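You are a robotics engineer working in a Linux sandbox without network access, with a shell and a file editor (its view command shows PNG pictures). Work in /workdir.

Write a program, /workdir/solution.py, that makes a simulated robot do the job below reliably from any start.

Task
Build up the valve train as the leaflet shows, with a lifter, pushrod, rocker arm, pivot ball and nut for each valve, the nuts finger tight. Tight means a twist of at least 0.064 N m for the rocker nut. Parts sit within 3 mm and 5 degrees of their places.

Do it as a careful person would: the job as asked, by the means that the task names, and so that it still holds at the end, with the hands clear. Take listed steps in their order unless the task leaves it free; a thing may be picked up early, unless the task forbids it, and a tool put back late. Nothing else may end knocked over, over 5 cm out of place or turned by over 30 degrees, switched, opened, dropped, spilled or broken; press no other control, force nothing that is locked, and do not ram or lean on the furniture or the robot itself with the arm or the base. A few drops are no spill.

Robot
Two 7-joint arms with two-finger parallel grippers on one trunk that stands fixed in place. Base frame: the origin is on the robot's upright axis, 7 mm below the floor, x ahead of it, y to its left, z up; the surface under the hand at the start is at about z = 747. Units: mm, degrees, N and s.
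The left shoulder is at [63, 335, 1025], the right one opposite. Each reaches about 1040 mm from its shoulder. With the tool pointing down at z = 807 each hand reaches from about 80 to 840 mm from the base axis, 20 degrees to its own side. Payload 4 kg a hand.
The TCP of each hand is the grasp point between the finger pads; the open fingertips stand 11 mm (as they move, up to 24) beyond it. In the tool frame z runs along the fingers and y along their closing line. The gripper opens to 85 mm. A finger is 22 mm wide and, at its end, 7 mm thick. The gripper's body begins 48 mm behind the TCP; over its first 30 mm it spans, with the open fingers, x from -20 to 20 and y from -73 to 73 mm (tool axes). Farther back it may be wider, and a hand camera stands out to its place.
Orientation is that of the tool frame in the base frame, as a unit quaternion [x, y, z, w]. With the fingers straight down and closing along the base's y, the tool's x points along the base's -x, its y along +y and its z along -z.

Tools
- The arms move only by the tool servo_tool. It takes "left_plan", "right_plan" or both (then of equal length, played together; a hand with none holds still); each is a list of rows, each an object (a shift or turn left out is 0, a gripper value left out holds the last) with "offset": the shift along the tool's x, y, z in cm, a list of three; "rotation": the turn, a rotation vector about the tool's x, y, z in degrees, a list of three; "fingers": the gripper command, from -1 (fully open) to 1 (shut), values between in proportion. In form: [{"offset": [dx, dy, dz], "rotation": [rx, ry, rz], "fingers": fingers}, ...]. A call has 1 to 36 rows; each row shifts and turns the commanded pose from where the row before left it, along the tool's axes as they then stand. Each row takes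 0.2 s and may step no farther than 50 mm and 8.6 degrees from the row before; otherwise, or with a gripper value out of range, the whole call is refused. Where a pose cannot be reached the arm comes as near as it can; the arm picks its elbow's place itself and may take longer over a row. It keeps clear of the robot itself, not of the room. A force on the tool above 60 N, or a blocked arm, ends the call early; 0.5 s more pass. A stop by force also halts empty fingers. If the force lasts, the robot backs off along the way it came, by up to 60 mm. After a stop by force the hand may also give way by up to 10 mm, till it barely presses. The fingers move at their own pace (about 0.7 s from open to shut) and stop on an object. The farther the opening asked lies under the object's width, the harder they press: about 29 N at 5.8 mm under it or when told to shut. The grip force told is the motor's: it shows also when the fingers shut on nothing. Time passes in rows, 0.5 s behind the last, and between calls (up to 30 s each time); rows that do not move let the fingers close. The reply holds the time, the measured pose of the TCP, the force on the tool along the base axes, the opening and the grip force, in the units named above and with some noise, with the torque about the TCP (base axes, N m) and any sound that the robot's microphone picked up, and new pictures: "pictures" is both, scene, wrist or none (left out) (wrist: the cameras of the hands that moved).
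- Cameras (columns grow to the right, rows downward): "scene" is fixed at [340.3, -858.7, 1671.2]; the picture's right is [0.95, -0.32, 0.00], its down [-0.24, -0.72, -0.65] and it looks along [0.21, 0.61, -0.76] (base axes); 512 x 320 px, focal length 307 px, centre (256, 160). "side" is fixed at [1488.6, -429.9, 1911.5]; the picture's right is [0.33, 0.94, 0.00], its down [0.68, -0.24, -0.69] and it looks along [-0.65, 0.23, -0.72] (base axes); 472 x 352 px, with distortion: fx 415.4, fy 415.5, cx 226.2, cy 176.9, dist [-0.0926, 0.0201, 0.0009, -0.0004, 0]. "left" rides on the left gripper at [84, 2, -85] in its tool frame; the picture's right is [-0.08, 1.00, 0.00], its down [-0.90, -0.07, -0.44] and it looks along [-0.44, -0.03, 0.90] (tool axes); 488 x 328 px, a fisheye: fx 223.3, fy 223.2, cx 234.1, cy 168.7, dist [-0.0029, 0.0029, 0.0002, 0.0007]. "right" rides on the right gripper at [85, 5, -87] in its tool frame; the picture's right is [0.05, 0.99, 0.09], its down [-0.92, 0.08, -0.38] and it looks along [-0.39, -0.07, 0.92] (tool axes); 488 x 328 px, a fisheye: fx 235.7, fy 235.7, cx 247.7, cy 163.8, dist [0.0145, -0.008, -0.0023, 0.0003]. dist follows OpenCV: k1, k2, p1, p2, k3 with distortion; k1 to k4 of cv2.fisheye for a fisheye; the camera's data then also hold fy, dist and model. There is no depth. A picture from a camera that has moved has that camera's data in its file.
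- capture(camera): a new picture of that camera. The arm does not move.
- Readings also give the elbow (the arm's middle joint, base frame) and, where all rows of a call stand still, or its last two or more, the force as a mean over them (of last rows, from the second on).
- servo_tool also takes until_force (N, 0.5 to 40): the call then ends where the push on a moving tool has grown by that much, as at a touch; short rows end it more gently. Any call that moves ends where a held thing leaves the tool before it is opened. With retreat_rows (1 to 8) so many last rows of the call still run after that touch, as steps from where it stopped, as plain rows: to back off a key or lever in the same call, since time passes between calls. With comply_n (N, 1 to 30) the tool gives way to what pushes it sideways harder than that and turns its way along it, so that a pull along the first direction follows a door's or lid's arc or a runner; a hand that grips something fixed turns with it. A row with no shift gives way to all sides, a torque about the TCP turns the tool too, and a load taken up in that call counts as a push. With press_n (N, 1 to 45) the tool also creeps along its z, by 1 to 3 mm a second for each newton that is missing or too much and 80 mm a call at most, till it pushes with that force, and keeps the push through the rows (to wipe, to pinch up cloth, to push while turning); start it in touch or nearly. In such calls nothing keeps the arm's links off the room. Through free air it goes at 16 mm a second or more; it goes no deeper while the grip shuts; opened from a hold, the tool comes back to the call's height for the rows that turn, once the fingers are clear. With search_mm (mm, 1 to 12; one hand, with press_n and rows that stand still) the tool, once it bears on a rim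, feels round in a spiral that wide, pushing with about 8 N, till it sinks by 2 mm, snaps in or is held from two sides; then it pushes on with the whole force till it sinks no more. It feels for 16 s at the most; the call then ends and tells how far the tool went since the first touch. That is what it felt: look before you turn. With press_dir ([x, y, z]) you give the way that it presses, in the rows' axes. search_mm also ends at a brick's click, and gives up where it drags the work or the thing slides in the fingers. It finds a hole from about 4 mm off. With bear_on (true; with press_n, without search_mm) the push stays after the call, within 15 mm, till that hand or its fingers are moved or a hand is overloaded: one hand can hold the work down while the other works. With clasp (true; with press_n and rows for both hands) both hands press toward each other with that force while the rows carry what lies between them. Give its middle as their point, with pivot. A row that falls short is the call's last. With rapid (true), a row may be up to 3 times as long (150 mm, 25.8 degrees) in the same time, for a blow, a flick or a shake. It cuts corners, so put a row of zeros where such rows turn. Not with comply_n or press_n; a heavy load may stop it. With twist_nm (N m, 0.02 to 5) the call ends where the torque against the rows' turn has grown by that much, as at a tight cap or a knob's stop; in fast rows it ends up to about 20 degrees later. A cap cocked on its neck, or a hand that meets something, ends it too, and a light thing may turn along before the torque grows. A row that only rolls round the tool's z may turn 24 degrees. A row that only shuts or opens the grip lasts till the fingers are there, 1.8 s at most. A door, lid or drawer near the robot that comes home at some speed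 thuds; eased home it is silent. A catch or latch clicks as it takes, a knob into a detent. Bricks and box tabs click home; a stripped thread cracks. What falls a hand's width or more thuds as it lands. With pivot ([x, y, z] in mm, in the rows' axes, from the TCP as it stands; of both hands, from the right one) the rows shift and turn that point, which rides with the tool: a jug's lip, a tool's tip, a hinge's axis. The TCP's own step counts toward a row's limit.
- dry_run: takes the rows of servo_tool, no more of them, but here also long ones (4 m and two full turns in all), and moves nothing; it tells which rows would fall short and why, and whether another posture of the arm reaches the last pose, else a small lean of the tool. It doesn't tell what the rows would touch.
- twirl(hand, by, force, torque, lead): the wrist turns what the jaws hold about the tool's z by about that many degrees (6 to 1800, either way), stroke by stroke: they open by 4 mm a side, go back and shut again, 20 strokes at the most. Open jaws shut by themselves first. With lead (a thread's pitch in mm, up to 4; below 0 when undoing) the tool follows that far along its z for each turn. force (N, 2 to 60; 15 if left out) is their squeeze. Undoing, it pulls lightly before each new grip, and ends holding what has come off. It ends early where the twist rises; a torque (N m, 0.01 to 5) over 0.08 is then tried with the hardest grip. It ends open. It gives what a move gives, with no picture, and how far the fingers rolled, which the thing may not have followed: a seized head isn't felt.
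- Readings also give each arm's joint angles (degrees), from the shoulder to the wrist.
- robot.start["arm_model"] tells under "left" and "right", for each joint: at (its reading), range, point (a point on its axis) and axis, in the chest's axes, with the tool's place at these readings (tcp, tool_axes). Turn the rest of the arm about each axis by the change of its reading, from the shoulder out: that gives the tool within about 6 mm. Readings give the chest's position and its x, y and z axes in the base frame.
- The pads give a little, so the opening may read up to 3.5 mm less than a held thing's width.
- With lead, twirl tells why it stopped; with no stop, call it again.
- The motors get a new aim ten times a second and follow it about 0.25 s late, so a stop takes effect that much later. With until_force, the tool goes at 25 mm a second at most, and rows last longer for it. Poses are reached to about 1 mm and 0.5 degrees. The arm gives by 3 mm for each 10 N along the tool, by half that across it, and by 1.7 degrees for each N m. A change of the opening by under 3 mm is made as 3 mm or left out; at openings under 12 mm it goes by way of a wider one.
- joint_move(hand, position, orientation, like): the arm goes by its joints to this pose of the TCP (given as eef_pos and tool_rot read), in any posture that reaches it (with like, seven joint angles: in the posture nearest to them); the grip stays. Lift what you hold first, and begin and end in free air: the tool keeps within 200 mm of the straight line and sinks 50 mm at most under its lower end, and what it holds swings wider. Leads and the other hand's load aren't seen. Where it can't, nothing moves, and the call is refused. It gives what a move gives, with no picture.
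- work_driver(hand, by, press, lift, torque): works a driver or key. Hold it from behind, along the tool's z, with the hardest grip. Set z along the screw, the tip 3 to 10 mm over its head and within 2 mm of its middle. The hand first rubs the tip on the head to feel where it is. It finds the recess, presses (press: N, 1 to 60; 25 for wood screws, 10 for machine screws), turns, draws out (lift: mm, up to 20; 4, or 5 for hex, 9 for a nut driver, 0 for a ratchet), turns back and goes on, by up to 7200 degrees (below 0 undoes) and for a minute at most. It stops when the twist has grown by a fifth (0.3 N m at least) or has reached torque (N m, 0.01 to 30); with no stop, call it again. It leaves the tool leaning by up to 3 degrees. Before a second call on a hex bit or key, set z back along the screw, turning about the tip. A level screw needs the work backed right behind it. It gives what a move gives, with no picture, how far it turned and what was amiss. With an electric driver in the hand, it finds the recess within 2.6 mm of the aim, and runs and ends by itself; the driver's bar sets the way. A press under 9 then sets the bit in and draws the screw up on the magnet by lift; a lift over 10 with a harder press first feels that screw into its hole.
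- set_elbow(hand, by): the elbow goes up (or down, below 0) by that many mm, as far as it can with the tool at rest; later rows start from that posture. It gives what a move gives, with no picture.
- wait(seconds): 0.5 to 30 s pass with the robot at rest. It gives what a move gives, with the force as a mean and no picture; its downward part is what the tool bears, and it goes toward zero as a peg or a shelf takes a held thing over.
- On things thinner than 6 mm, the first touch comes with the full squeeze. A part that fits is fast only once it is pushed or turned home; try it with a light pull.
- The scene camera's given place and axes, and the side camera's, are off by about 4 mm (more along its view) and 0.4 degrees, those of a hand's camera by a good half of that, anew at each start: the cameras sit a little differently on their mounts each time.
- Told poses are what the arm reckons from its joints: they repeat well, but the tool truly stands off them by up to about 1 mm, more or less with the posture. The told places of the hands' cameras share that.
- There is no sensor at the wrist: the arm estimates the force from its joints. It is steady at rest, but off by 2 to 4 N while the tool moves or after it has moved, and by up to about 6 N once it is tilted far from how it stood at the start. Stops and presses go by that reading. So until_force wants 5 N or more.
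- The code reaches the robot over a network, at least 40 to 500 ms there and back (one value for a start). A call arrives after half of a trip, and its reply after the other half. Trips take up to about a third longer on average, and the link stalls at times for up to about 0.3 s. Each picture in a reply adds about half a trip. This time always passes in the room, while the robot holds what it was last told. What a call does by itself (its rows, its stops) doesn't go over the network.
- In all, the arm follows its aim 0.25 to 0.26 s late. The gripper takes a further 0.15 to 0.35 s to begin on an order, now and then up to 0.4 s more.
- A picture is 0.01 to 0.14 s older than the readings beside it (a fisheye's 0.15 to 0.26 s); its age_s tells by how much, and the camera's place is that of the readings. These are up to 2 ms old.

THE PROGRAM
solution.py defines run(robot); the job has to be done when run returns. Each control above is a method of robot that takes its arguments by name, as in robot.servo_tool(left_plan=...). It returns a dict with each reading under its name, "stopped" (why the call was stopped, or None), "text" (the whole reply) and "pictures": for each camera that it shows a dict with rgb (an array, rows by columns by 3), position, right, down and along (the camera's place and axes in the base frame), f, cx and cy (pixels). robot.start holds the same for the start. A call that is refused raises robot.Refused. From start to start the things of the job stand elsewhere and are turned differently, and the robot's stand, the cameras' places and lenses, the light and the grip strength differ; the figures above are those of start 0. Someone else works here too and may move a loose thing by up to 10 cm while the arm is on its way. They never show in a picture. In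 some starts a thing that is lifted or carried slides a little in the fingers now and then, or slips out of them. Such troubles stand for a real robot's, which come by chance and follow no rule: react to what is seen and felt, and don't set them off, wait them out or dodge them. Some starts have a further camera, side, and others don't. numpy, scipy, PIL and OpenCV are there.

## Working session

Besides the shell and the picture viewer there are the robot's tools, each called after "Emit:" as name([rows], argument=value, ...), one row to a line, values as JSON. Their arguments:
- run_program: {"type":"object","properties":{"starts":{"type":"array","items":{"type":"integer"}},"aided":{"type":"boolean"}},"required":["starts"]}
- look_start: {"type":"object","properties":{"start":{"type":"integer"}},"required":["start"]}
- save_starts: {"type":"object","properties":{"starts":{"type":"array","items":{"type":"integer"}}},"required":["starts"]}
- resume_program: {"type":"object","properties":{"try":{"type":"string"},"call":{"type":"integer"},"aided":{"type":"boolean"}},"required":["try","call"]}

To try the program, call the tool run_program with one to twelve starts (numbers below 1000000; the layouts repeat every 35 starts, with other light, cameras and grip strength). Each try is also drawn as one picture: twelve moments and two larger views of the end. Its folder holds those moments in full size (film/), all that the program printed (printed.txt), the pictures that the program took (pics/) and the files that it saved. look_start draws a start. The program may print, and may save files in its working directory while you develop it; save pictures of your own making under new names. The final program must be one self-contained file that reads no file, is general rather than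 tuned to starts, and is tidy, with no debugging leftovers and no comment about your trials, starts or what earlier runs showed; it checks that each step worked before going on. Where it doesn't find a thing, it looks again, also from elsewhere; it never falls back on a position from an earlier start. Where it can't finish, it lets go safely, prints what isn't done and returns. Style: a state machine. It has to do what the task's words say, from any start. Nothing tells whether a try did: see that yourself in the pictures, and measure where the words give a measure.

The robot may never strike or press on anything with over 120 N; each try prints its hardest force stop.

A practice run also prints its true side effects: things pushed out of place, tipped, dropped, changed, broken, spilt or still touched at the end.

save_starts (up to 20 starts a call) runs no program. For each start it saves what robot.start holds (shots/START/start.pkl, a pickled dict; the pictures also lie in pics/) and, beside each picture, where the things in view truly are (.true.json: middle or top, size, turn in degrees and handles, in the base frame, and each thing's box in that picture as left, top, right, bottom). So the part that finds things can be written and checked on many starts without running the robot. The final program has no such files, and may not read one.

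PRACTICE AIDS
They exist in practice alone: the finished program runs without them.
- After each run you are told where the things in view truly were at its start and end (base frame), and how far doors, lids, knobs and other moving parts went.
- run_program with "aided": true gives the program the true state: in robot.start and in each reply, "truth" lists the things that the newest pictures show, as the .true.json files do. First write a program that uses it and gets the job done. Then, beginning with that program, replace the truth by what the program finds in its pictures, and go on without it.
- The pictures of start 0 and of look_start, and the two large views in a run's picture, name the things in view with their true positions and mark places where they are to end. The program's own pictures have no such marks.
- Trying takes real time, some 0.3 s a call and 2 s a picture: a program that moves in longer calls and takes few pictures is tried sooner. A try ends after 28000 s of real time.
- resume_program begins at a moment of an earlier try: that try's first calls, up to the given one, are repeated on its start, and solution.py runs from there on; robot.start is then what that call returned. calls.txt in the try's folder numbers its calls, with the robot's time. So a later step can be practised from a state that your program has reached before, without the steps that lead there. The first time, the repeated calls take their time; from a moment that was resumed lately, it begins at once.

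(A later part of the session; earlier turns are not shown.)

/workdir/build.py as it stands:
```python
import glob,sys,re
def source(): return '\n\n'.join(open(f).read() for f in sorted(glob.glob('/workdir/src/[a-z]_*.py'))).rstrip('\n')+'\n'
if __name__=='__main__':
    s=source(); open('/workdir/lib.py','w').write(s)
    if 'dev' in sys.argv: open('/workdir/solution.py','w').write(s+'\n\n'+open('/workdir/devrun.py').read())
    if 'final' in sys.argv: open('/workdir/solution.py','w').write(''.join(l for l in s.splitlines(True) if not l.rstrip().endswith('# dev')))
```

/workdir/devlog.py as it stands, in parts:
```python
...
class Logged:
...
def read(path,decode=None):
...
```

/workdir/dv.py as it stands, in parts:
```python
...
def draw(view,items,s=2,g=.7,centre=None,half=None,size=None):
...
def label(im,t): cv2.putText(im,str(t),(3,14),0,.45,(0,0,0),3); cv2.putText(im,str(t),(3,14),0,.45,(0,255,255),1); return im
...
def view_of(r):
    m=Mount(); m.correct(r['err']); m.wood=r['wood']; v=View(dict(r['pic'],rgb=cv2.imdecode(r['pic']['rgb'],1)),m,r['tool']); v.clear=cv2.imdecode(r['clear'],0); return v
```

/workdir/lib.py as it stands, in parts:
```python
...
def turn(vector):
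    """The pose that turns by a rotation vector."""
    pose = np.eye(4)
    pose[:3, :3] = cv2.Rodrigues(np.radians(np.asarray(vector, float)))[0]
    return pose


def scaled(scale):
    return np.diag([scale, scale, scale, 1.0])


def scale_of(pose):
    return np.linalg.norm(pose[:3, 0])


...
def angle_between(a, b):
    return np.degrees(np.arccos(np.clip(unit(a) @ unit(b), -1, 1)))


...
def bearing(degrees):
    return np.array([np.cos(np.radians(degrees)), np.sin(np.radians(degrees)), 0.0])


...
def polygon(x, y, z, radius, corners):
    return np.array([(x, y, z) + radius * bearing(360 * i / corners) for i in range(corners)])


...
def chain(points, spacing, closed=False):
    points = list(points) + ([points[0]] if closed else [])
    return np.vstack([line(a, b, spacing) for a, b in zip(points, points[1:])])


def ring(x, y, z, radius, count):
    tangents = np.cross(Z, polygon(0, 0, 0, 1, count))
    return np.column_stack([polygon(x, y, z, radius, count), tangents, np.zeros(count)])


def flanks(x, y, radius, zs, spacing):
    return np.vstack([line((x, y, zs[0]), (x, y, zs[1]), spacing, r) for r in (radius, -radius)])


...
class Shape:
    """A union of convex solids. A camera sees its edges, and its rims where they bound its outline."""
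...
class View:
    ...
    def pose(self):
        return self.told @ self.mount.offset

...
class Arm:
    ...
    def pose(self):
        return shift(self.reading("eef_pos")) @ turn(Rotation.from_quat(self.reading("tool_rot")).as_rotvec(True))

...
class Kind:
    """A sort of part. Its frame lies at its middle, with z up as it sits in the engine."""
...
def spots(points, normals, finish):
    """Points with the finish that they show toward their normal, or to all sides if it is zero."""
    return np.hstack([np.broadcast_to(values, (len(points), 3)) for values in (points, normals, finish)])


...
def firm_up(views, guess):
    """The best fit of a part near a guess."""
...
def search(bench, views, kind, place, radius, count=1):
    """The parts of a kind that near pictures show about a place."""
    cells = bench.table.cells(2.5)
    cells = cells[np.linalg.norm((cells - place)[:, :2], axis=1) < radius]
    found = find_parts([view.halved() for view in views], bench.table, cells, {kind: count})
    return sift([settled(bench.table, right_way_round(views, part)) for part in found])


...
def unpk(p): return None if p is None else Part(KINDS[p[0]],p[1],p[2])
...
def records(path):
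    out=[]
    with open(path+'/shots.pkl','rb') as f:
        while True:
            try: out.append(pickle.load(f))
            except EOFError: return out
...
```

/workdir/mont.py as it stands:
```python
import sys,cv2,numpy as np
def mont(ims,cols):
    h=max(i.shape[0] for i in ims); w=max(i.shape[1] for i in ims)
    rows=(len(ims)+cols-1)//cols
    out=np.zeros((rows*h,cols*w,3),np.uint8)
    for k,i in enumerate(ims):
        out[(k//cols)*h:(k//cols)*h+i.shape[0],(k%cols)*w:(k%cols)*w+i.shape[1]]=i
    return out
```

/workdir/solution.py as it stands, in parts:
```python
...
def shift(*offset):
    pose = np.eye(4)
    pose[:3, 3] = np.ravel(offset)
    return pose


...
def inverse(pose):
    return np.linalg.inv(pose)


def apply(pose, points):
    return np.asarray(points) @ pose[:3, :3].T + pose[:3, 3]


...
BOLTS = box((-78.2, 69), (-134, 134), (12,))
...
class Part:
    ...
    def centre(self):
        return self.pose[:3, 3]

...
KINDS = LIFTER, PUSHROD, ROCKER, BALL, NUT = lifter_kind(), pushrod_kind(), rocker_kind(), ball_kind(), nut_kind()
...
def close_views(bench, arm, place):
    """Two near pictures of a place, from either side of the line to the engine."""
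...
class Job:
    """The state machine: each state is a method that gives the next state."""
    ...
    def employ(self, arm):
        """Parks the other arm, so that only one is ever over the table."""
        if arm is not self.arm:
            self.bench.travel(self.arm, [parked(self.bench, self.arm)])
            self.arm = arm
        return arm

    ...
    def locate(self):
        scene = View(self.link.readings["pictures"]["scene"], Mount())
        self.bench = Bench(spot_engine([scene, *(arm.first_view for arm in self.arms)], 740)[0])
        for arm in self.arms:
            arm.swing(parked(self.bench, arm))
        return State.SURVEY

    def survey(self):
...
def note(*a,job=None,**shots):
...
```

View /workdir/v/a.png

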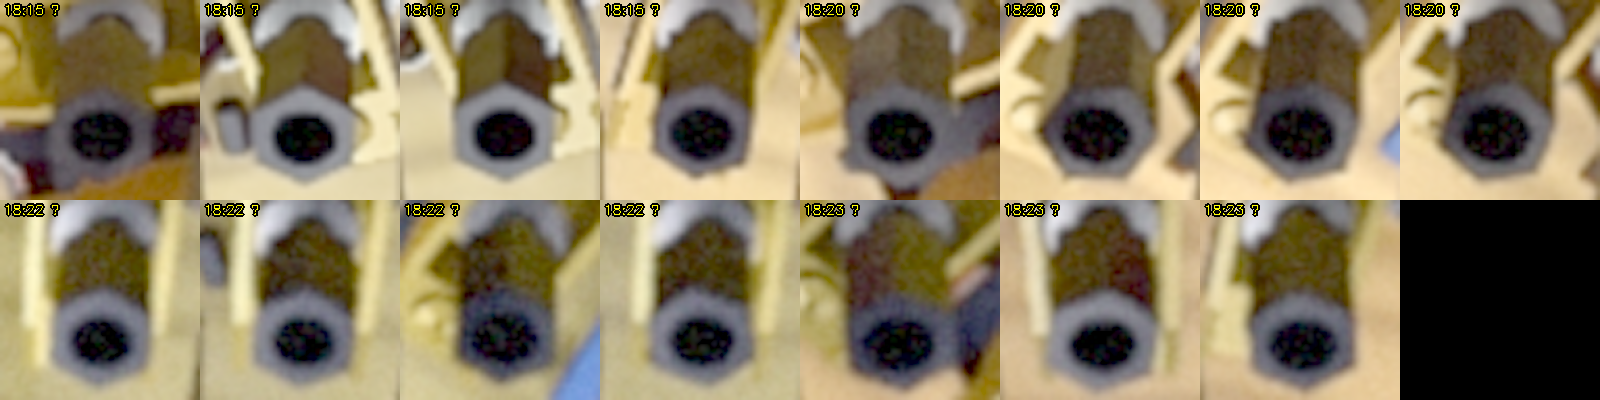

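```bash
cd /workdir && cat > collect.py <<'E'
def run(robot):
    global ROBOT,SHOTS
    out=sys.stdout; sys.stdout=open('out.txt','w',buffering=1); np.set_printoptions(precision=1,suppress=True,linewidth=250,legacy='1.25')
    SHOTS=open('shots.pkl','wb')
    try:
        ROBOT=devlog.Logged(robot); job=Job(ROBOT); job.locate(); job.survey(); note('CHOOSE',job=job); b=job.bench
        T={}
        for e in devlog.read('log.pkl',0):
            for t in e[2].get('truth',[]): T[t['name'],tuple(np.round(np.array(t['centre'])/8))]=t
        todo=[]
        for t in T.values():
            k=next((k for k in KINDS if k.name in t['name']),None)
            if k is None: continue
            q=apply(inverse(b.engine),t['centre']); tilt=t.get('tilt',0)
            if min(tilt%90,-tilt%90)>2 or (k is BALL and tilt>5) or (k in(BALL,NUT) and abs(q[0])<110 and abs(q[1])<165): todo.append(Part(k,shift(t['centre']),tilt))
        todo+=[Part(BALL,shift(p),-1) for p in apply(b.engine,BOLTS)[[0,3]]]
        for p in sorted(todo,key=lambda p:-p.centre[1]):
            try:
                arm=min(job.arms,key=lambda arm:np.linalg.norm(arm.shoulder-p.centre)); V=close_views(b,job.employ(arm),p.centre)
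                note('inspect',p.kind.name,p.centre,p.score,shot=(V[0],p),shot2=(V[1],p))
            except Trouble as e: print('X:',e)
    except Exception: traceback.print_exc(file=sys.stdout)
    sys.stdout=out
E
python build.py dev && cat collect.py >> solution.py
```

```text
(no output)
```

Emit:
run_program(starts=[2,11,13,18,28,21,25,9,30,32], aided=true)

```text
start 2: the program ran to its end; ended at 213 s after 77 calls; force stops 0; side effects: none; picture: runs/019_start2/film.png
truly, at the start (base frame, mm): hydraulic lifter middle [467.0, 201.0, 764.0], turned -45.0 degrees; pushrod middle [568.0, 254.0, 806.0], turned -101.0 degrees; pressed rocker arm middle [627.0, 37.0, 747.0], turned -86.0 degrees; pivot ball middle [616.0, -234.0, 739.0], turned -58.0 degrees; hydraulic lifter middle [387.0, 320.0, 755.0], turned -12.0 degrees; pushrod middle [559.0, 208.0, 806.0], turned -101.0 degrees; pressed rocker arm middle [632.0, -547.0, 740.0], turned -176.0 degrees; pivot ball middle [538.0, -323.0, 746.0], turned -133.0 degrees; hydraulic lifter middle [634.0, 195.0, 755.0], turned -101.0 degrees; pushrod middle [550.0, 161.0, 806.0], turned -101.0 degrees; pressed rocker arm middle [737.0, -93.0, 740.0], turned -168.0 degrees; pivot ball middle [845.0, -345.0, 736.0], turned -40.0 degrees; hydraulic lifter middle [426.0, -26.0, 755.0], turned -48.0 degrees; pushrod middle [541.0, 115.0, 806.0], turned -101.0 degrees; pressed rocker arm middle [675.0, -409.0, 749.0], turned 1.0 degrees; pivot ball middle [804.0, -448.0, 736.0], turned -138.0 degrees
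truly, at the end (base frame, mm): hydraulic lifter middle [467.0, 201.0, 764.0], turned -45.0 degrees; pushrod middle [568.0, 254.0, 806.0], turned -101.0 degrees; pressed rocker arm middle [627.0, 37.0, 747.0], turned -86.0 degrees; pivot ball middle [616.0, -234.0, 739.0], turned -58.0 degrees; hydraulic lifter middle [387.0, 320.0, 755.0], turned -12.0 degrees; pushrod middle [559.0, 208.0, 806.0], turned -101.0 degrees; pressed rocker arm middle [632.0, -547.0, 740.0], turned -176.0 degrees; pivot ball middle [538.0, -323.0, 746.0], turned -133.0 degrees; hydraulic lifter middle [634.0, 195.0, 755.0], turned -101.0 degrees; pushrod middle [550.0, 161.0, 806.0], turned -101.0 degrees; pressed rocker arm middle [737.0, -93.0, 740.0], turned -168.0 degrees; pivot ball middle [845.0, -345.0, 736.0], turned -40.0 degrees; hydraulic lifter middle [426.0, -26.0, 755.0], turned -48.0 degrees; pushrod middle [541.0, 115.0, 806.0], turned -101.0 degrees; pressed rocker arm middle [675.0, -409.0, 749.0], turned 1.0 degrees; pivot ball middle [804.0, -448.0, 736.0], turned -138.0 degrees

start 11: the program ran to its end; ended at 251 s after 98 calls; force stops 0; side effects: none; picture: runs/019_start11/film.png
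truly, at the start (base frame, mm): hydraulic lifter middle [339.0, 330.0, 769.0], turned -140.0 degrees; pushrod middle [509.0, 363.0, 827.0], turned -95.0 degrees; pressed rocker arm middle [632.0, -293.0, 752.0], turned -29.0 degrees; pivot ball middle [556.0, -276.0, 759.0], turned -94.0 degrees; hydraulic lifter middle [557.0, 255.0, 769.0], turned 65.0 degrees; pushrod middle [505.0, 311.0, 827.0], turned -95.0 degrees; pressed rocker arm middle [374.0, 23.0, 757.0], turned 172.0 degrees; pivot ball middle [338.0, -311.0, 759.0], turned 73.0 degrees; hydraulic lifter middle [435.0, 131.0, 778.0], turned -160.0 degrees; pushrod middle [500.0, 258.0, 827.0], turned -95.0 degrees; pressed rocker arm middle [363.0, -130.0, 756.0], turned 49.0 degrees; pivot ball middle [458.0, -177.0, 752.0], turned -9.0 degrees; hydraulic lifter middle [559.0, 213.0, 769.0], turned -176.0 degrees; pushrod middle [496.0, 206.0, 827.0], turned -95.0 degrees; pressed rocker arm middle [287.0, -230.0, 752.0], turned -19.0 degrees; pivot ball middle [393.0, -221.0, 759.0], turned -7.0 degrees
truly, at the end (base frame, mm): hydraulic lifter middle [339.0, 330.0, 769.0], turned -140.0 degrees; pushrod middle [509.0, 363.0, 827.0], turned -95.0 degrees; pressed rocker arm middle [632.0, -293.0, 752.0], turned -29.0 degrees; pivot ball middle [556.0, -276.0, 759.0], turned -94.0 degrees; hydraulic lifter middle [557.0, 255.0, 769.0], turned 65.0 degrees; pushrod middle [505.0, 311.0, 827.0], turned -95.0 degrees; pressed rocker arm middle [374.0, 23.0, 757.0], turned 172.0 degrees; pivot ball middle [338.0, -311.0, 759.0], turned 73.0 degrees; hydraulic lifter middle [435.0, 131.0, 778.0], turned -160.0 degrees; pushrod middle [500.0, 258.0, 827.0], turned -95.0 degrees; pressed rocker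 arm middle [363.0, -130.0, 756.0], turned 49.0 degrees; pivot ball middle [458.0, -177.0, 752.0], turned -9.0 degrees; hydraulic lifter middle [559.0, 213.0, 769.0], turned -176.0 degrees; pushrod middle [496.0, 206.0, 827.0], turned -95.0 degrees; pressed rocker arm middle [287.0, -230.0, 752.0], turned -19.0 degrees; pivot ball middle [393.0, -221.0, 759.0], turned -7.0 degrees

start 13: the program ran to its end; ended at 217 s after 80 calls; force stops 0; side effects: none; picture: runs/019_start13/film.png
truly, at the start (base frame, mm): hydraulic lifter middle [616.0, 350.0, 773.0], turned -47.0 degrees; pushrod middle [724.0, 387.0, 820.0], turned -89.0 degrees; pressed rocker arm middle [892.0, -217.0, 746.0], turned 12.0 degrees; pivot ball middle [544.0, -90.0, 743.0], turned 7.0 degrees; hydraulic lifter middle [780.0, 325.0, 763.0], turned -1.0 degrees; pushrod middle [725.0, 335.0, 820.0], turned -89.0 degrees; pressed rocker arm middle [613.0, -244.0, 757.0], turned -172.0 degrees; pivot ball middle [500.0, -24.0, 743.0], turned 89.0 degrees; hydraulic lifter middle [565.0, -17.0, 763.0], turned -89.0 degrees; pushrod middle [725.0, 283.0, 820.0], turned -89.0 degrees; pressed rocker arm middle [645.0, -429.0, 746.0], turned 131.0 degrees; pivot ball middle [689.0, -350.0, 753.0], turned -147.0 degrees; hydraulic lifter middle [522.0, 68.0, 763.0], turned -24.0 degrees; pushrod middle [726.0, 231.0, 820.0], turned -89.0 degrees; pressed rocker arm middle [702.0, -205.0, 757.0], turned 1.0 degrees; pivot ball middle [769.0, -405.0, 746.0], turned -115.0 degrees
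truly, at the end (base frame, mm): hydraulic lifter middle [616.0, 350.0, 773.0], turned -47.0 degrees; pushrod middle [724.0, 387.0, 820.0], turned -89.0 degrees; pressed rocker arm middle [892.0, -217.0, 746.0], turned 12.0 degrees; pivot ball middle [544.0, -90.0, 743.0], turned 7.0 degrees; hydraulic lifter middle [780.0, 325.0, 763.0], turned -1.0 degrees; pushrod middle [725.0, 335.0, 820.0], turned -89.0 degrees; pressed rocker arm middle [613.0, -244.0, 757.0], turned -172.0 degrees; pivot ball middle [500.0, -24.0, 743.0], turned 89.0 degrees; hydraulic lifter middle [565.0, -17.0, 763.0], turned -89.0 degrees; pushrod middle [725.0, 283.0, 820.0], turned -89.0 degrees; pressed rocker arm middle [645.0, -429.0, 746.0], turned 131.0 degrees; pivot ball middle [689.0, -350.0, 753.0], turned -147.0 degrees; hydraulic lifter middle [522.0, 68.0, 763.0], turned -24.0 degrees; pushrod middle [726.0, 231.0, 820.0], turned -89.0 degrees; pressed rocker arm middle [702.0, -205.0, 757.0], turned 1.0 degrees; pivot ball middle [769.0, -405.0, 746.0], turned -115.0 degrees

start 18: the program ran to its end; ended at 250 s after 89 calls; force stops 0; side effects: none; picture: runs/019_start18/film.png
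truly, at the start (base frame, mm): hydraulic lifter middle [476.0, 177.0, 773.0], turned 152.0 degrees; pushrod middle [550.0, 375.0, 831.0], turned -103.0 degrees; pressed rocker arm middle [418.0, -345.0, 766.0], turned 45.0 degrees; pivot ball middle [486.0, 127.0, 760.0], turned 150.0 degrees; hydraulic lifter middle [316.0, 315.0, 773.0], turned 92.0 degrees; pushrod middle [538.0, 324.0, 831.0], turned -103.0 degrees; pressed rocker arm middle [475.0, -248.0, 766.0], turned -127.0 degrees; pivot ball middle [401.0, 47.0, 756.0], turned 88.0 degrees; hydraulic lifter middle [520.0, 396.0, 783.0], turned 88.0 degrees; pushrod middle [525.0, 272.0, 831.0], turned -103.0 degrees; pressed rocker arm middle [543.0, -177.0, 766.0], turned 33.0 degrees; pivot ball middle [600.0, -274.0, 762.0], turned 15.0 degrees; hydraulic lifter middle [546.0, 173.0, 773.0], turned 82.0 degrees; pushrod middle [513.0, 221.0, 831.0], turned -103.0 degrees; pressed rocker arm middle [629.0, -326.0, 766.0], turned -82.0 degrees; pivot ball middle [660.0, -460.0, 752.0], turned 24.0 degrees
truly, at the end (base frame, mm): hydraulic lifter middle [476.0, 177.0, 773.0], turned 152.0 degrees; pushrod middle [550.0, 375.0, 831.0], turned -103.0 degrees; pressed rocker arm middle [418.0, -345.0, 766.0], turned 45.0 degrees; pivot ball middle [486.0, 127.0, 760.0], turned 150.0 degrees; hydraulic lifter middle [316.0, 315.0, 773.0], turned 92.0 degrees; pushrod middle [538.0, 324.0, 831.0], turned -103.0 degrees; pressed rocker arm middle [475.0, -248.0, 766.0], turned -127.0 degrees; pivot ball middle [401.0, 47.0, 756.0], turned 88.0 degrees; hydraulic lifter middle [520.0, 396.0, 783.0], turned 88.0 degrees; pushrod middle [525.0, 272.0, 831.0], turned -103.0 degrees; pressed rocker arm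 middle [543.0, -177.0, 766.0], turned 33.0 degrees; pivot ball middle [600.0, -274.0, 762.0], turned 15.0 degrees; hydraulic lifter middle [546.0, 173.0, 773.0], turned 82.0 degrees; pushrod middle [513.0, 221.0, 831.0], turned -103.0 degrees; pressed rocker arm middle [629.0, -326.0, 766.0], turned -82.0 degrees; pivot ball middle [660.0, -460.0, 752.0], turned 24.0 degrees

start 28: the program ran to its end; ended at 258 s after 93 calls; force stops 0; side effects: none; picture: runs/019_start28/film.png
truly, at the start (base frame, mm): hydraulic lifter middle [593.0, 131.0, 761.0], turned 8.0 degrees; pushrod middle [484.0, 205.0, 821.0], turned -78.0 degrees; pressed rocker arm middle [620.0, -357.0, 745.0], turned -126.0 degrees; pivot ball middle [392.0, -364.0, 751.0], turned -154.0 degrees; hydraulic lifter middle [600.0, 43.0, 761.0], turned -64.0 degrees; pushrod middle [496.0, 153.0, 821.0], turned -78.0 degrees; pressed rocker arm middle [662.0, -471.0, 744.0], turned -50.0 degrees; pivot ball middle [601.0, -503.0, 744.0], turned 92.0 degrees; hydraulic lifter middle [446.0, -50.0, 770.0], turned -10.0 degrees; pushrod middle [507.0, 100.0, 821.0], turned -78.0 degrees; pressed rocker arm middle [329.0, -478.0, 745.0], turned -79.0 degrees; pivot ball middle [414.0, -468.0, 751.0], turned 107.0 degrees; hydraulic lifter middle [291.0, 151.0, 761.0], turned -107.0 degrees; pushrod middle [519.0, 47.0, 821.0], turned -78.0 degrees; pressed rocker arm middle [367.0, -516.0, 755.0], turned -91.0 degrees; pivot ball middle [440.0, -645.0, 740.0], turned -25.0 degrees
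truly, at the end (base frame, mm): hydraulic lifter middle [593.0, 131.0, 761.0], turned 8.0 degrees; pushrod middle [484.0, 205.0, 821.0], turned -78.0 degrees; pressed rocker arm middle [620.0, -357.0, 745.0], turned -126.0 degrees; pivot ball middle [392.0, -364.0, 751.0], turned -154.0 degrees; hydraulic lifter middle [600.0, 43.0, 761.0], turned -64.0 degrees; pushrod middle [496.0, 153.0, 821.0], turned -78.0 degrees; pressed rocker arm middle [662.0, -471.0, 744.0], turned -50.0 degrees; pivot ball middle [601.0, -503.0, 744.0], turned 92.0 degrees; hydraulic lifter middle [446.0, -50.0, 770.0], turned -10.0 degrees; pushrod middle [507.0, 100.0, 821.0], turned -78.0 degrees; pressed rocker arm middle [329.0, -478.0, 745.0], turned -79.0 degrees; pivot ball middle [414.0, -468.0, 751.0], turned 107.0 degrees; hydraulic lifter middle [291.0, 151.0, 761.0], turned -107.0 degrees; pushrod middle [519.0, 47.0, 821.0], turned -78.0 degrees; pressed rocker arm middle [367.0, -516.0, 755.0], turned -91.0 degrees; pivot ball middle [440.0, -645.0, 740.0], turned -25.0 degrees

start 21: the program ran to its end; ended at 253 s after 84 calls; force stops 0; side effects: none; picture: runs/019_start21/film.png
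truly, at the start (base frame, mm): hydraulic lifter middle [495.0, -3.0, 780.0], turned -177.0 degrees; pushrod middle [396.0, 219.0, 827.0], turned -94.0 degrees; pressed rocker arm middle [299.0, -487.0, 765.0], turned 84.0 degrees; pivot ball middle [673.0, -442.0, 752.0], turned -176.0 degrees; hydraulic lifter middle [568.0, 165.0, 771.0], turned -131.0 degrees; pushrod middle [392.0, 168.0, 827.0], turned -94.0 degrees; pressed rocker arm middle [480.0, -301.0, 763.0], turned 124.0 degrees; pivot ball middle [398.0, -13.0, 760.0], turned -57.0 degrees; hydraulic lifter middle [629.0, -117.0, 771.0], turned -168.0 degrees; pushrod middle [389.0, 118.0, 827.0], turned -94.0 degrees; pressed rocker arm middle [477.0, -589.0, 755.0], turned -112.0 degrees; pivot ball middle [308.0, -163.0, 752.0], turned 127.0 degrees; hydraulic lifter middle [558.0, 105.0, 771.0], turned 4.0 degrees; pushrod middle [385.0, 68.0, 827.0], turned -94.0 degrees; pressed rocker arm middle [315.0, -562.0, 765.0], turned -28.0 degrees; pivot ball middle [333.0, -284.0, 752.0], turned -152.0 degrees
truly, at the end (base frame, mm): hydraulic lifter middle [495.0, -3.0, 780.0], turned -177.0 degrees; pushrod middle [396.0, 219.0, 827.0], turned -94.0 degrees; pressed rocker arm middle [299.0, -487.0, 765.0], turned 84.0 degrees; pivot ball middle [673.0, -442.0, 752.0], turned -176.0 degrees; hydraulic lifter middle [568.0, 165.0, 771.0], turned -131.0 degrees; pushrod middle [392.0, 168.0, 827.0], turned -94.0 degrees; pressed rocker arm middle [480.0, -301.0, 763.0], turned 124.0 degrees; pivot ball middle [398.0, -13.0, 760.0], turned -57.0 degrees; hydraulic lifter middle [629.0, -117.0, 771.0], turned -168.0 degrees; pushrod middle [389.0, 118.0, 827.0], turned -94.0 degrees; pressed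 rocker arm middle [477.0, -589.0, 755.0], turned -112.0 degrees; pivot ball middle [308.0, -163.0, 752.0], turned 127.0 degrees; hydraulic lifter middle [558.0, 105.0, 771.0], turned 4.0 degrees; pushrod middle [385.0, 68.0, 827.0], turned -94.0 degrees; pressed rocker arm middle [315.0, -562.0, 765.0], turned -28.0 degrees; pivot ball middle [333.0, -284.0, 752.0], turned -152.0 degrees

start 25: the program ran to its end; ended at 243 s after 77 calls; force stops 0; side effects: none; picture: runs/019_start25/film.png
truly, at the start (base frame, mm): hydraulic lifter middle [273.0, 149.0, 766.0], turned 159.0 degrees; pushrod middle [506.0, 386.0, 820.0], turned -105.0 degrees; pressed rocker arm middle [650.0, -58.0, 751.0], turned -50.0 degrees; pivot ball middle [358.0, -179.0, 757.0], turned 111.0 degrees; hydraulic lifter middle [336.0, 170.0, 766.0], turned 82.0 degrees; pushrod middle [494.0, 339.0, 820.0], turned -105.0 degrees; pressed rocker arm middle [286.0, -247.0, 751.0], turned -159.0 degrees; pivot ball middle [589.0, -133.0, 747.0], turned 38.0 degrees; hydraulic lifter middle [626.0, 336.0, 766.0], turned 149.0 degrees; pushrod middle [481.0, 291.0, 820.0], turned -105.0 degrees; pressed rocker arm middle [366.0, -443.0, 751.0], turned 150.0 degrees; pivot ball middle [385.0, -91.0, 755.0], turned -143.0 degrees; hydraulic lifter middle [546.0, 255.0, 766.0], turned -64.0 degrees; pushrod middle [469.0, 244.0, 820.0], turned -105.0 degrees; pressed rocker arm middle [524.0, -321.0, 761.0], turned 162.0 degrees; pivot ball middle [351.0, -125.0, 757.0], turned -36.0 degrees
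truly, at the end (base frame, mm): hydraulic lifter middle [273.0, 149.0, 766.0], turned 159.0 degrees; pushrod middle [506.0, 386.0, 820.0], turned -105.0 degrees; pressed rocker arm middle [650.0, -58.0, 751.0], turned -50.0 degrees; pivot ball middle [358.0, -179.0, 757.0], turned 111.0 degrees; hydraulic lifter middle [336.0, 170.0, 766.0], turned 82.0 degrees; pushrod middle [494.0, 339.0, 820.0], turned -105.0 degrees; pressed rocker arm middle [286.0, -247.0, 751.0], turned -159.0 degrees; pivot ball middle [589.0, -133.0, 747.0], turned 38.0 degrees; hydraulic lifter middle [626.0, 336.0, 766.0], turned 149.0 degrees; pushrod middle [481.0, 291.0, 820.0], turned -105.0 degrees; pressed rocker arm middle [366.0, -443.0, 751.0], turned 150.0 degrees; pivot ball middle [385.0, -91.0, 755.0], turned -143.0 degrees; hydraulic lifter middle [546.0, 255.0, 766.0], turned -64.0 degrees; pushrod middle [469.0, 244.0, 820.0], turned -105.0 degrees; pressed rocker arm middle [524.0, -321.0, 761.0], turned 162.0 degrees; pivot ball middle [351.0, -125.0, 757.0], turned -36.0 degrees

start 9: the program ran to its end; ended at 253 s after 87 calls; force stops 0; side effects: none; picture: runs/019_start9/film.png
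truly, at the start (base frame, mm): hydraulic lifter middle [544.0, 417.0, 768.0], turned -90.0 degrees; pushrod middle [467.0, 357.0, 826.0], turned -90.0 degrees; pressed rocker arm middle [339.0, -133.0, 752.0], turned -48.0 degrees; pivot ball middle [461.0, -126.0, 757.0], turned 135.0 degrees; hydraulic lifter middle [362.0, 209.0, 779.0], turned -81.0 degrees; pushrod middle [467.0, 305.0, 826.0], turned -90.0 degrees; pressed rocker arm middle [344.0, 56.0, 755.0], turned 23.0 degrees; pivot ball middle [627.0, -219.0, 748.0], turned 33.0 degrees; hydraulic lifter middle [260.0, 254.0, 768.0], turned -92.0 degrees; pushrod middle [467.0, 253.0, 826.0], turned -90.0 degrees; pressed rocker arm middle [527.0, -141.0, 760.0], turned -82.0 degrees; pivot ball middle [327.0, -63.0, 748.0], turned 18.0 degrees; hydraulic lifter middle [553.0, 300.0, 768.0], turned -113.0 degrees; pushrod middle [466.0, 201.0, 826.0], turned -90.0 degrees; pressed rocker arm middle [383.0, -223.0, 762.0], turned -109.0 degrees; pivot ball middle [240.0, -144.0, 748.0], turned 83.0 degrees
truly, at the end (base frame, mm): hydraulic lifter middle [544.0, 417.0, 768.0], turned -90.0 degrees; pushrod middle [467.0, 357.0, 826.0], turned -90.0 degrees; pressed rocker arm middle [339.0, -133.0, 752.0], turned -48.0 degrees; pivot ball middle [461.0, -126.0, 757.0], turned 135.0 degrees; hydraulic lifter middle [362.0, 209.0, 779.0], turned -81.0 degrees; pushrod middle [467.0, 305.0, 826.0], turned -90.0 degrees; pressed rocker arm middle [344.0, 56.0, 755.0], turned 23.0 degrees; pivot ball middle [627.0, -219.0, 748.0], turned 33.0 degrees; hydraulic lifter middle [260.0, 254.0, 768.0], turned -92.0 degrees; pushrod middle [467.0, 253.0, 826.0], turned -90.0 degrees; pressed rocker arm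 middle [527.0, -141.0, 760.0], turned -82.0 degrees; pivot ball middle [327.0, -63.0, 748.0], turned 18.0 degrees; hydraulic lifter middle [553.0, 300.0, 768.0], turned -113.0 degrees; pushrod middle [466.0, 201.0, 826.0], turned -90.0 degrees; pressed rocker arm middle [383.0, -223.0, 762.0], turned -109.0 degrees; pivot ball middle [240.0, -144.0, 748.0], turned 83.0 degrees

start 30: the program ran to its end; ended at 189 s after 69 calls; force stops 0; side effects: none; picture: runs/019_start30/film.png
truly, at the start (base frame, mm): hydraulic lifter middle [580.0, 223.0, 774.0], turned 104.0 degrees; pushrod middle [496.0, 255.0, 829.0], turned -71.0 degrees; pressed rocker arm middle [628.0, -256.0, 768.0], turned -127.0 degrees; pivot ball middle [449.0, -124.0, 755.0], turned -178.0 degrees; hydraulic lifter middle [398.0, 124.0, 774.0], turned -177.0 degrees; pushrod middle [512.0, 208.0, 829.0], turned -71.0 degrees; pressed rocker arm middle [510.0, -555.0, 759.0], turned -157.0 degrees; pivot ball middle [739.0, -349.0, 755.0], turned 99.0 degrees; hydraulic lifter middle [579.0, 49.0, 782.0], turned -164.0 degrees; pushrod middle [529.0, 161.0, 829.0], turned -71.0 degrees; pressed rocker arm middle [774.0, -410.0, 759.0], turned -51.0 degrees; pivot ball middle [522.0, -354.0, 765.0], turned 111.0 degrees; hydraulic lifter middle [595.0, 388.0, 774.0], turned -46.0 degrees; pushrod middle [545.0, 115.0, 829.0], turned -71.0 degrees; pressed rocker arm middle [602.0, -432.0, 768.0], turned 55.0 degrees; pivot ball middle [435.0, -271.0, 755.0], turned 152.0 degrees
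truly, at the end (base frame, mm): hydraulic lifter middle [580.0, 223.0, 774.0], turned 104.0 degrees; pushrod middle [496.0, 255.0, 829.0], turned -71.0 degrees; pressed rocker arm middle [628.0, -256.0, 768.0], turned -127.0 degrees; pivot ball middle [449.0, -124.0, 755.0], turned -178.0 degrees; hydraulic lifter middle [398.0, 124.0, 774.0], turned -177.0 degrees; pushrod middle [512.0, 208.0, 829.0], turned -71.0 degrees; pressed rocker arm middle [510.0, -555.0, 759.0], turned -157.0 degrees; pivot ball middle [739.0, -349.0, 755.0], turned 99.0 degrees; hydraulic lifter middle [579.0, 49.0, 782.0], turned -164.0 degrees; pushrod middle [529.0, 161.0, 829.0], turned -71.0 degrees; pressed rocker arm middle [774.0, -410.0, 759.0], turned -51.0 degrees; pivot ball middle [522.0, -354.0, 765.0], turned 111.0 degrees; hydraulic lifter middle [595.0, 388.0, 774.0], turned -46.0 degrees; pushrod middle [545.0, 115.0, 829.0], turned -71.0 degrees; pressed rocker arm middle [602.0, -432.0, 768.0], turned 55.0 degrees; pivot ball middle [435.0, -271.0, 755.0], turned 152.0 degrees

start 32: the program ran to its end; ended at 251 s after 95 calls; force stops 0; side effects: none; picture: runs/019_start32/film.png
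truly, at the start (base frame, mm): hydraulic lifter middle [502.0, 148.0, 781.0], turned -106.0 degrees; pushrod middle [575.0, 348.0, 829.0], turned -98.0 degrees; pressed rocker arm middle [598.0, 36.0, 762.0], turned -163.0 degrees; pivot ball middle [375.0, -30.0, 754.0], turned -41.0 degrees; hydraulic lifter middle [664.0, 42.0, 773.0], turned 109.0 degrees; pushrod middle [568.0, 298.0, 829.0], turned -98.0 degrees; pressed rocker arm middle [696.0, -282.0, 757.0], turned 14.0 degrees; pivot ball middle [558.0, -434.0, 754.0], turned -96.0 degrees; hydraulic lifter middle [284.0, -34.0, 773.0], turned 107.0 degrees; pushrod middle [561.0, 248.0, 829.0], turned -98.0 degrees; pressed rocker arm middle [371.0, -446.0, 757.0], turned -75.0 degrees; pivot ball middle [469.0, -179.0, 757.0], turned 3.0 degrees; hydraulic lifter middle [408.0, 435.0, 773.0], turned -120.0 degrees; pushrod middle [554.0, 198.0, 829.0], turned -98.0 degrees; pressed rocker arm middle [467.0, -231.0, 767.0], turned -59.0 degrees; pivot ball middle [559.0, -153.0, 754.0], turned 167.0 degrees
truly, at the end (base frame, mm): hydraulic lifter middle [502.0, 148.0, 781.0], turned -106.0 degrees; pushrod middle [575.0, 348.0, 829.0], turned -98.0 degrees; pressed rocker arm middle [598.0, 36.0, 762.0], turned -163.0 degrees; pivot ball middle [375.0, -30.0, 754.0], turned -41.0 degrees; hydraulic lifter middle [664.0, 42.0, 773.0], turned 109.0 degrees; pushrod middle [568.0, 298.0, 829.0], turned -98.0 degrees; pressed rocker arm middle [696.0, -282.0, 757.0], turned 14.0 degrees; pivot ball middle [558.0, -434.0, 754.0], turned -96.0 degrees; hydraulic lifter middle [284.0, -34.0, 773.0], turned 107.0 degrees; pushrod middle [561.0, 248.0, 829.0], turned -98.0 degrees; pressed rocker arm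 middle [371.0, -446.0, 757.0], turned -75.0 degrees; pivot ball middle [469.0, -179.0, 757.0], turned 3.0 degrees; hydraulic lifter middle [408.0, 435.0, 773.0], turned -120.0 degrees; pushrod middle [554.0, 198.0, 829.0], turned -98.0 degrees; pressed rocker arm middle [467.0, -231.0, 767.0], turned -59.0 degrees; pivot ball middle [559.0, -153.0, 754.0], turned 167.0 degrees
```

```bash
cd /workdir && cat > t23.py <<'E'
from dv import *
def pairs(run,pat):
    import re
    for p in sorted(glob.glob('/workdir/runs/%03d_start*'%run),key=lambda p:int(p.split('start')[1])):
        R=[r for r in records(p) if r['tag']=='inspect' and re.search(pat,KINDS[r['part'][0]].name)]
        for a,b in zip(R[::2],R[1::2]): yield p,a['n'],[view_of(a),view_of(b)],unpk(a['part'])
if __name__=='__main__':
    ims=[]
    for p,n,V,part in sorted(pairs(19,'ball'),key=lambda c:-c[3].score)[:28]:
        ims.append(label(np.hstack([draw(v,[],centre=part.centre,half=22,size=140,g=.8) for v in V]),'%s t%d'%(p.split('start')[1],part.score)))
    cv2.imwrite('v/a.png',mont(ims,5))
E
python t23.py
```

```text
(no output)
```

View /workdir/v/a.png

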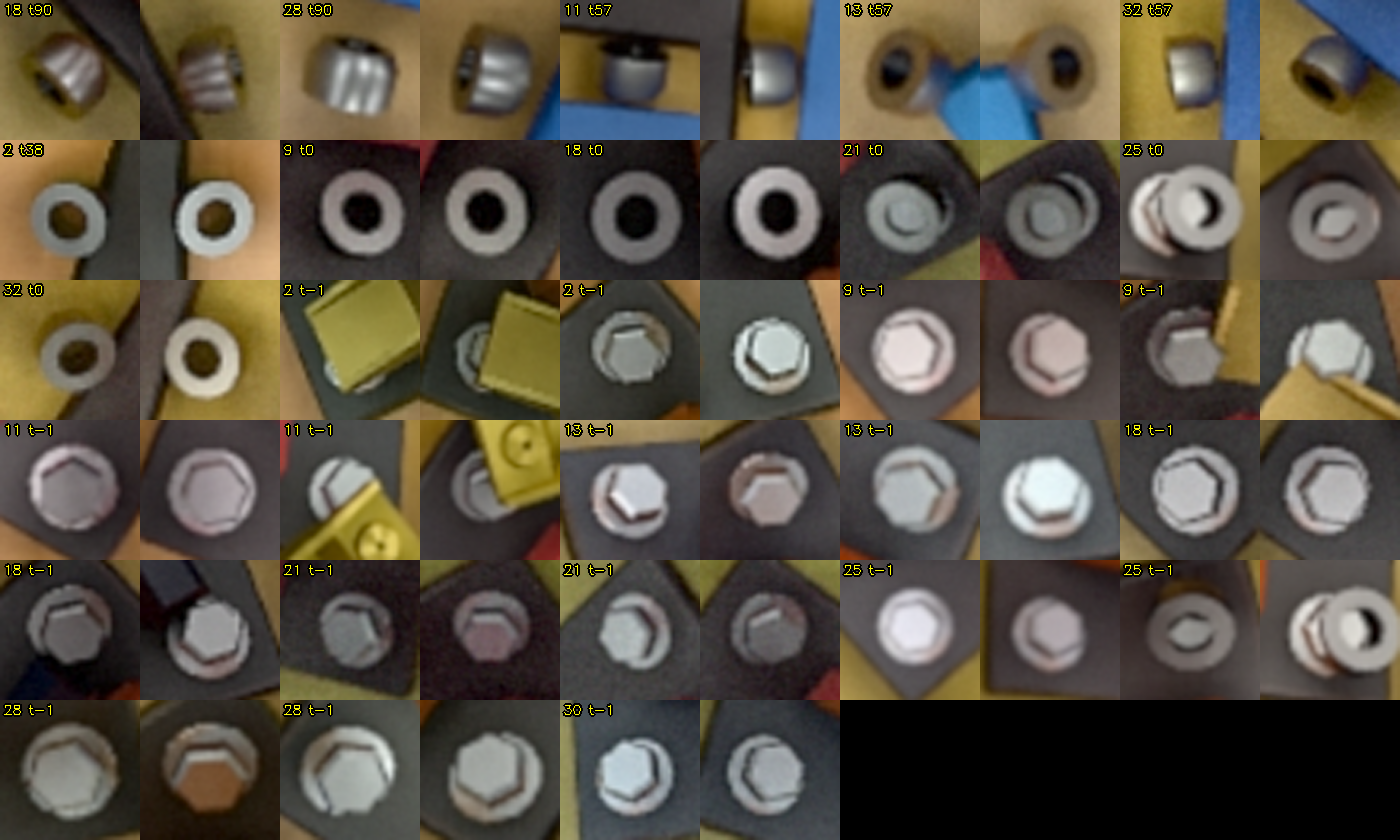

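```bash
cd /workdir && cat > t24.py <<'E'
from t23 import *
def mk(eq,rb):
    radius,top,bore=9.75,5.55,5.15
    zs=np.linspace(eq,-top,5); h=eq+top; rs=radius-(radius-rb)*(1-np.sqrt(1-0.6*((zs-eq)/h)**2))/(1-np.sqrt(.4))
    solid=np.vstack([polygon(0,0,top,radius,16)]+[polygon(0,0,z,r,16) for z,r in zip(zs,rs)])
    mer=[chain([r*bearing(a)+z*Z for z,r in zip(zs,rs)],3) for a in np.arange(0,360,22.5)]
    return Shape([solid],[ring(0,0,top,radius,20),ring(0,0,top,bore,12),ring(0,0,-top,bore,12),flanks(0,0,radius,(eq,top),2)],[ring(0,0,-top,rb,16)]+mer)
ims=[]
for p,n,V,part in sorted(pairs(19,'ball'),key=lambda c:-c[3].score)[:5]:
    s=scale_of(next(r for r in records(p) if r['tag']=='table')['engine'])
    K=Kind('b',mk(1,7),np.zeros((1,9)),[],.75); K.spots[0,3:6]=1e-3
    c=[firm_up(V,Part(K,shift(part.centre)@turn(a*Z)@turn(part.score*Y)@scaled(s))) for a in range(0,360,20)]
    b=max(c,key=lambda q:q.score); print(p[-8:],'%.2f'%b.score,b.centre-part.centre,angle_between(b.pose[:3,2],Z).round())
    ims.append(np.vstack([draw(v,it,centre=part.centre,half=19,size=228,g=.8) for v in V for it in ([],[(K.shape,b.pose),(BALL.shape,b.pose,(0,0,255))])]))
cv2.imwrite('v/a.png',np.hstack(ims))
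E
python t24.py
```

```text
_start18 0.47 [-0.44  0.12 -1.  ] 93.0
_start28 0.56 [-0.09 -0.08  0.39] 90.0
_start11 0.45 [-0.04 -0.92 -0.17] 65.0
_start13 0.46 [0.38 0.88 0.4 ] 60.0
_start32 0.45 [ 0.17 -0.34 -0.14] 61.0
```

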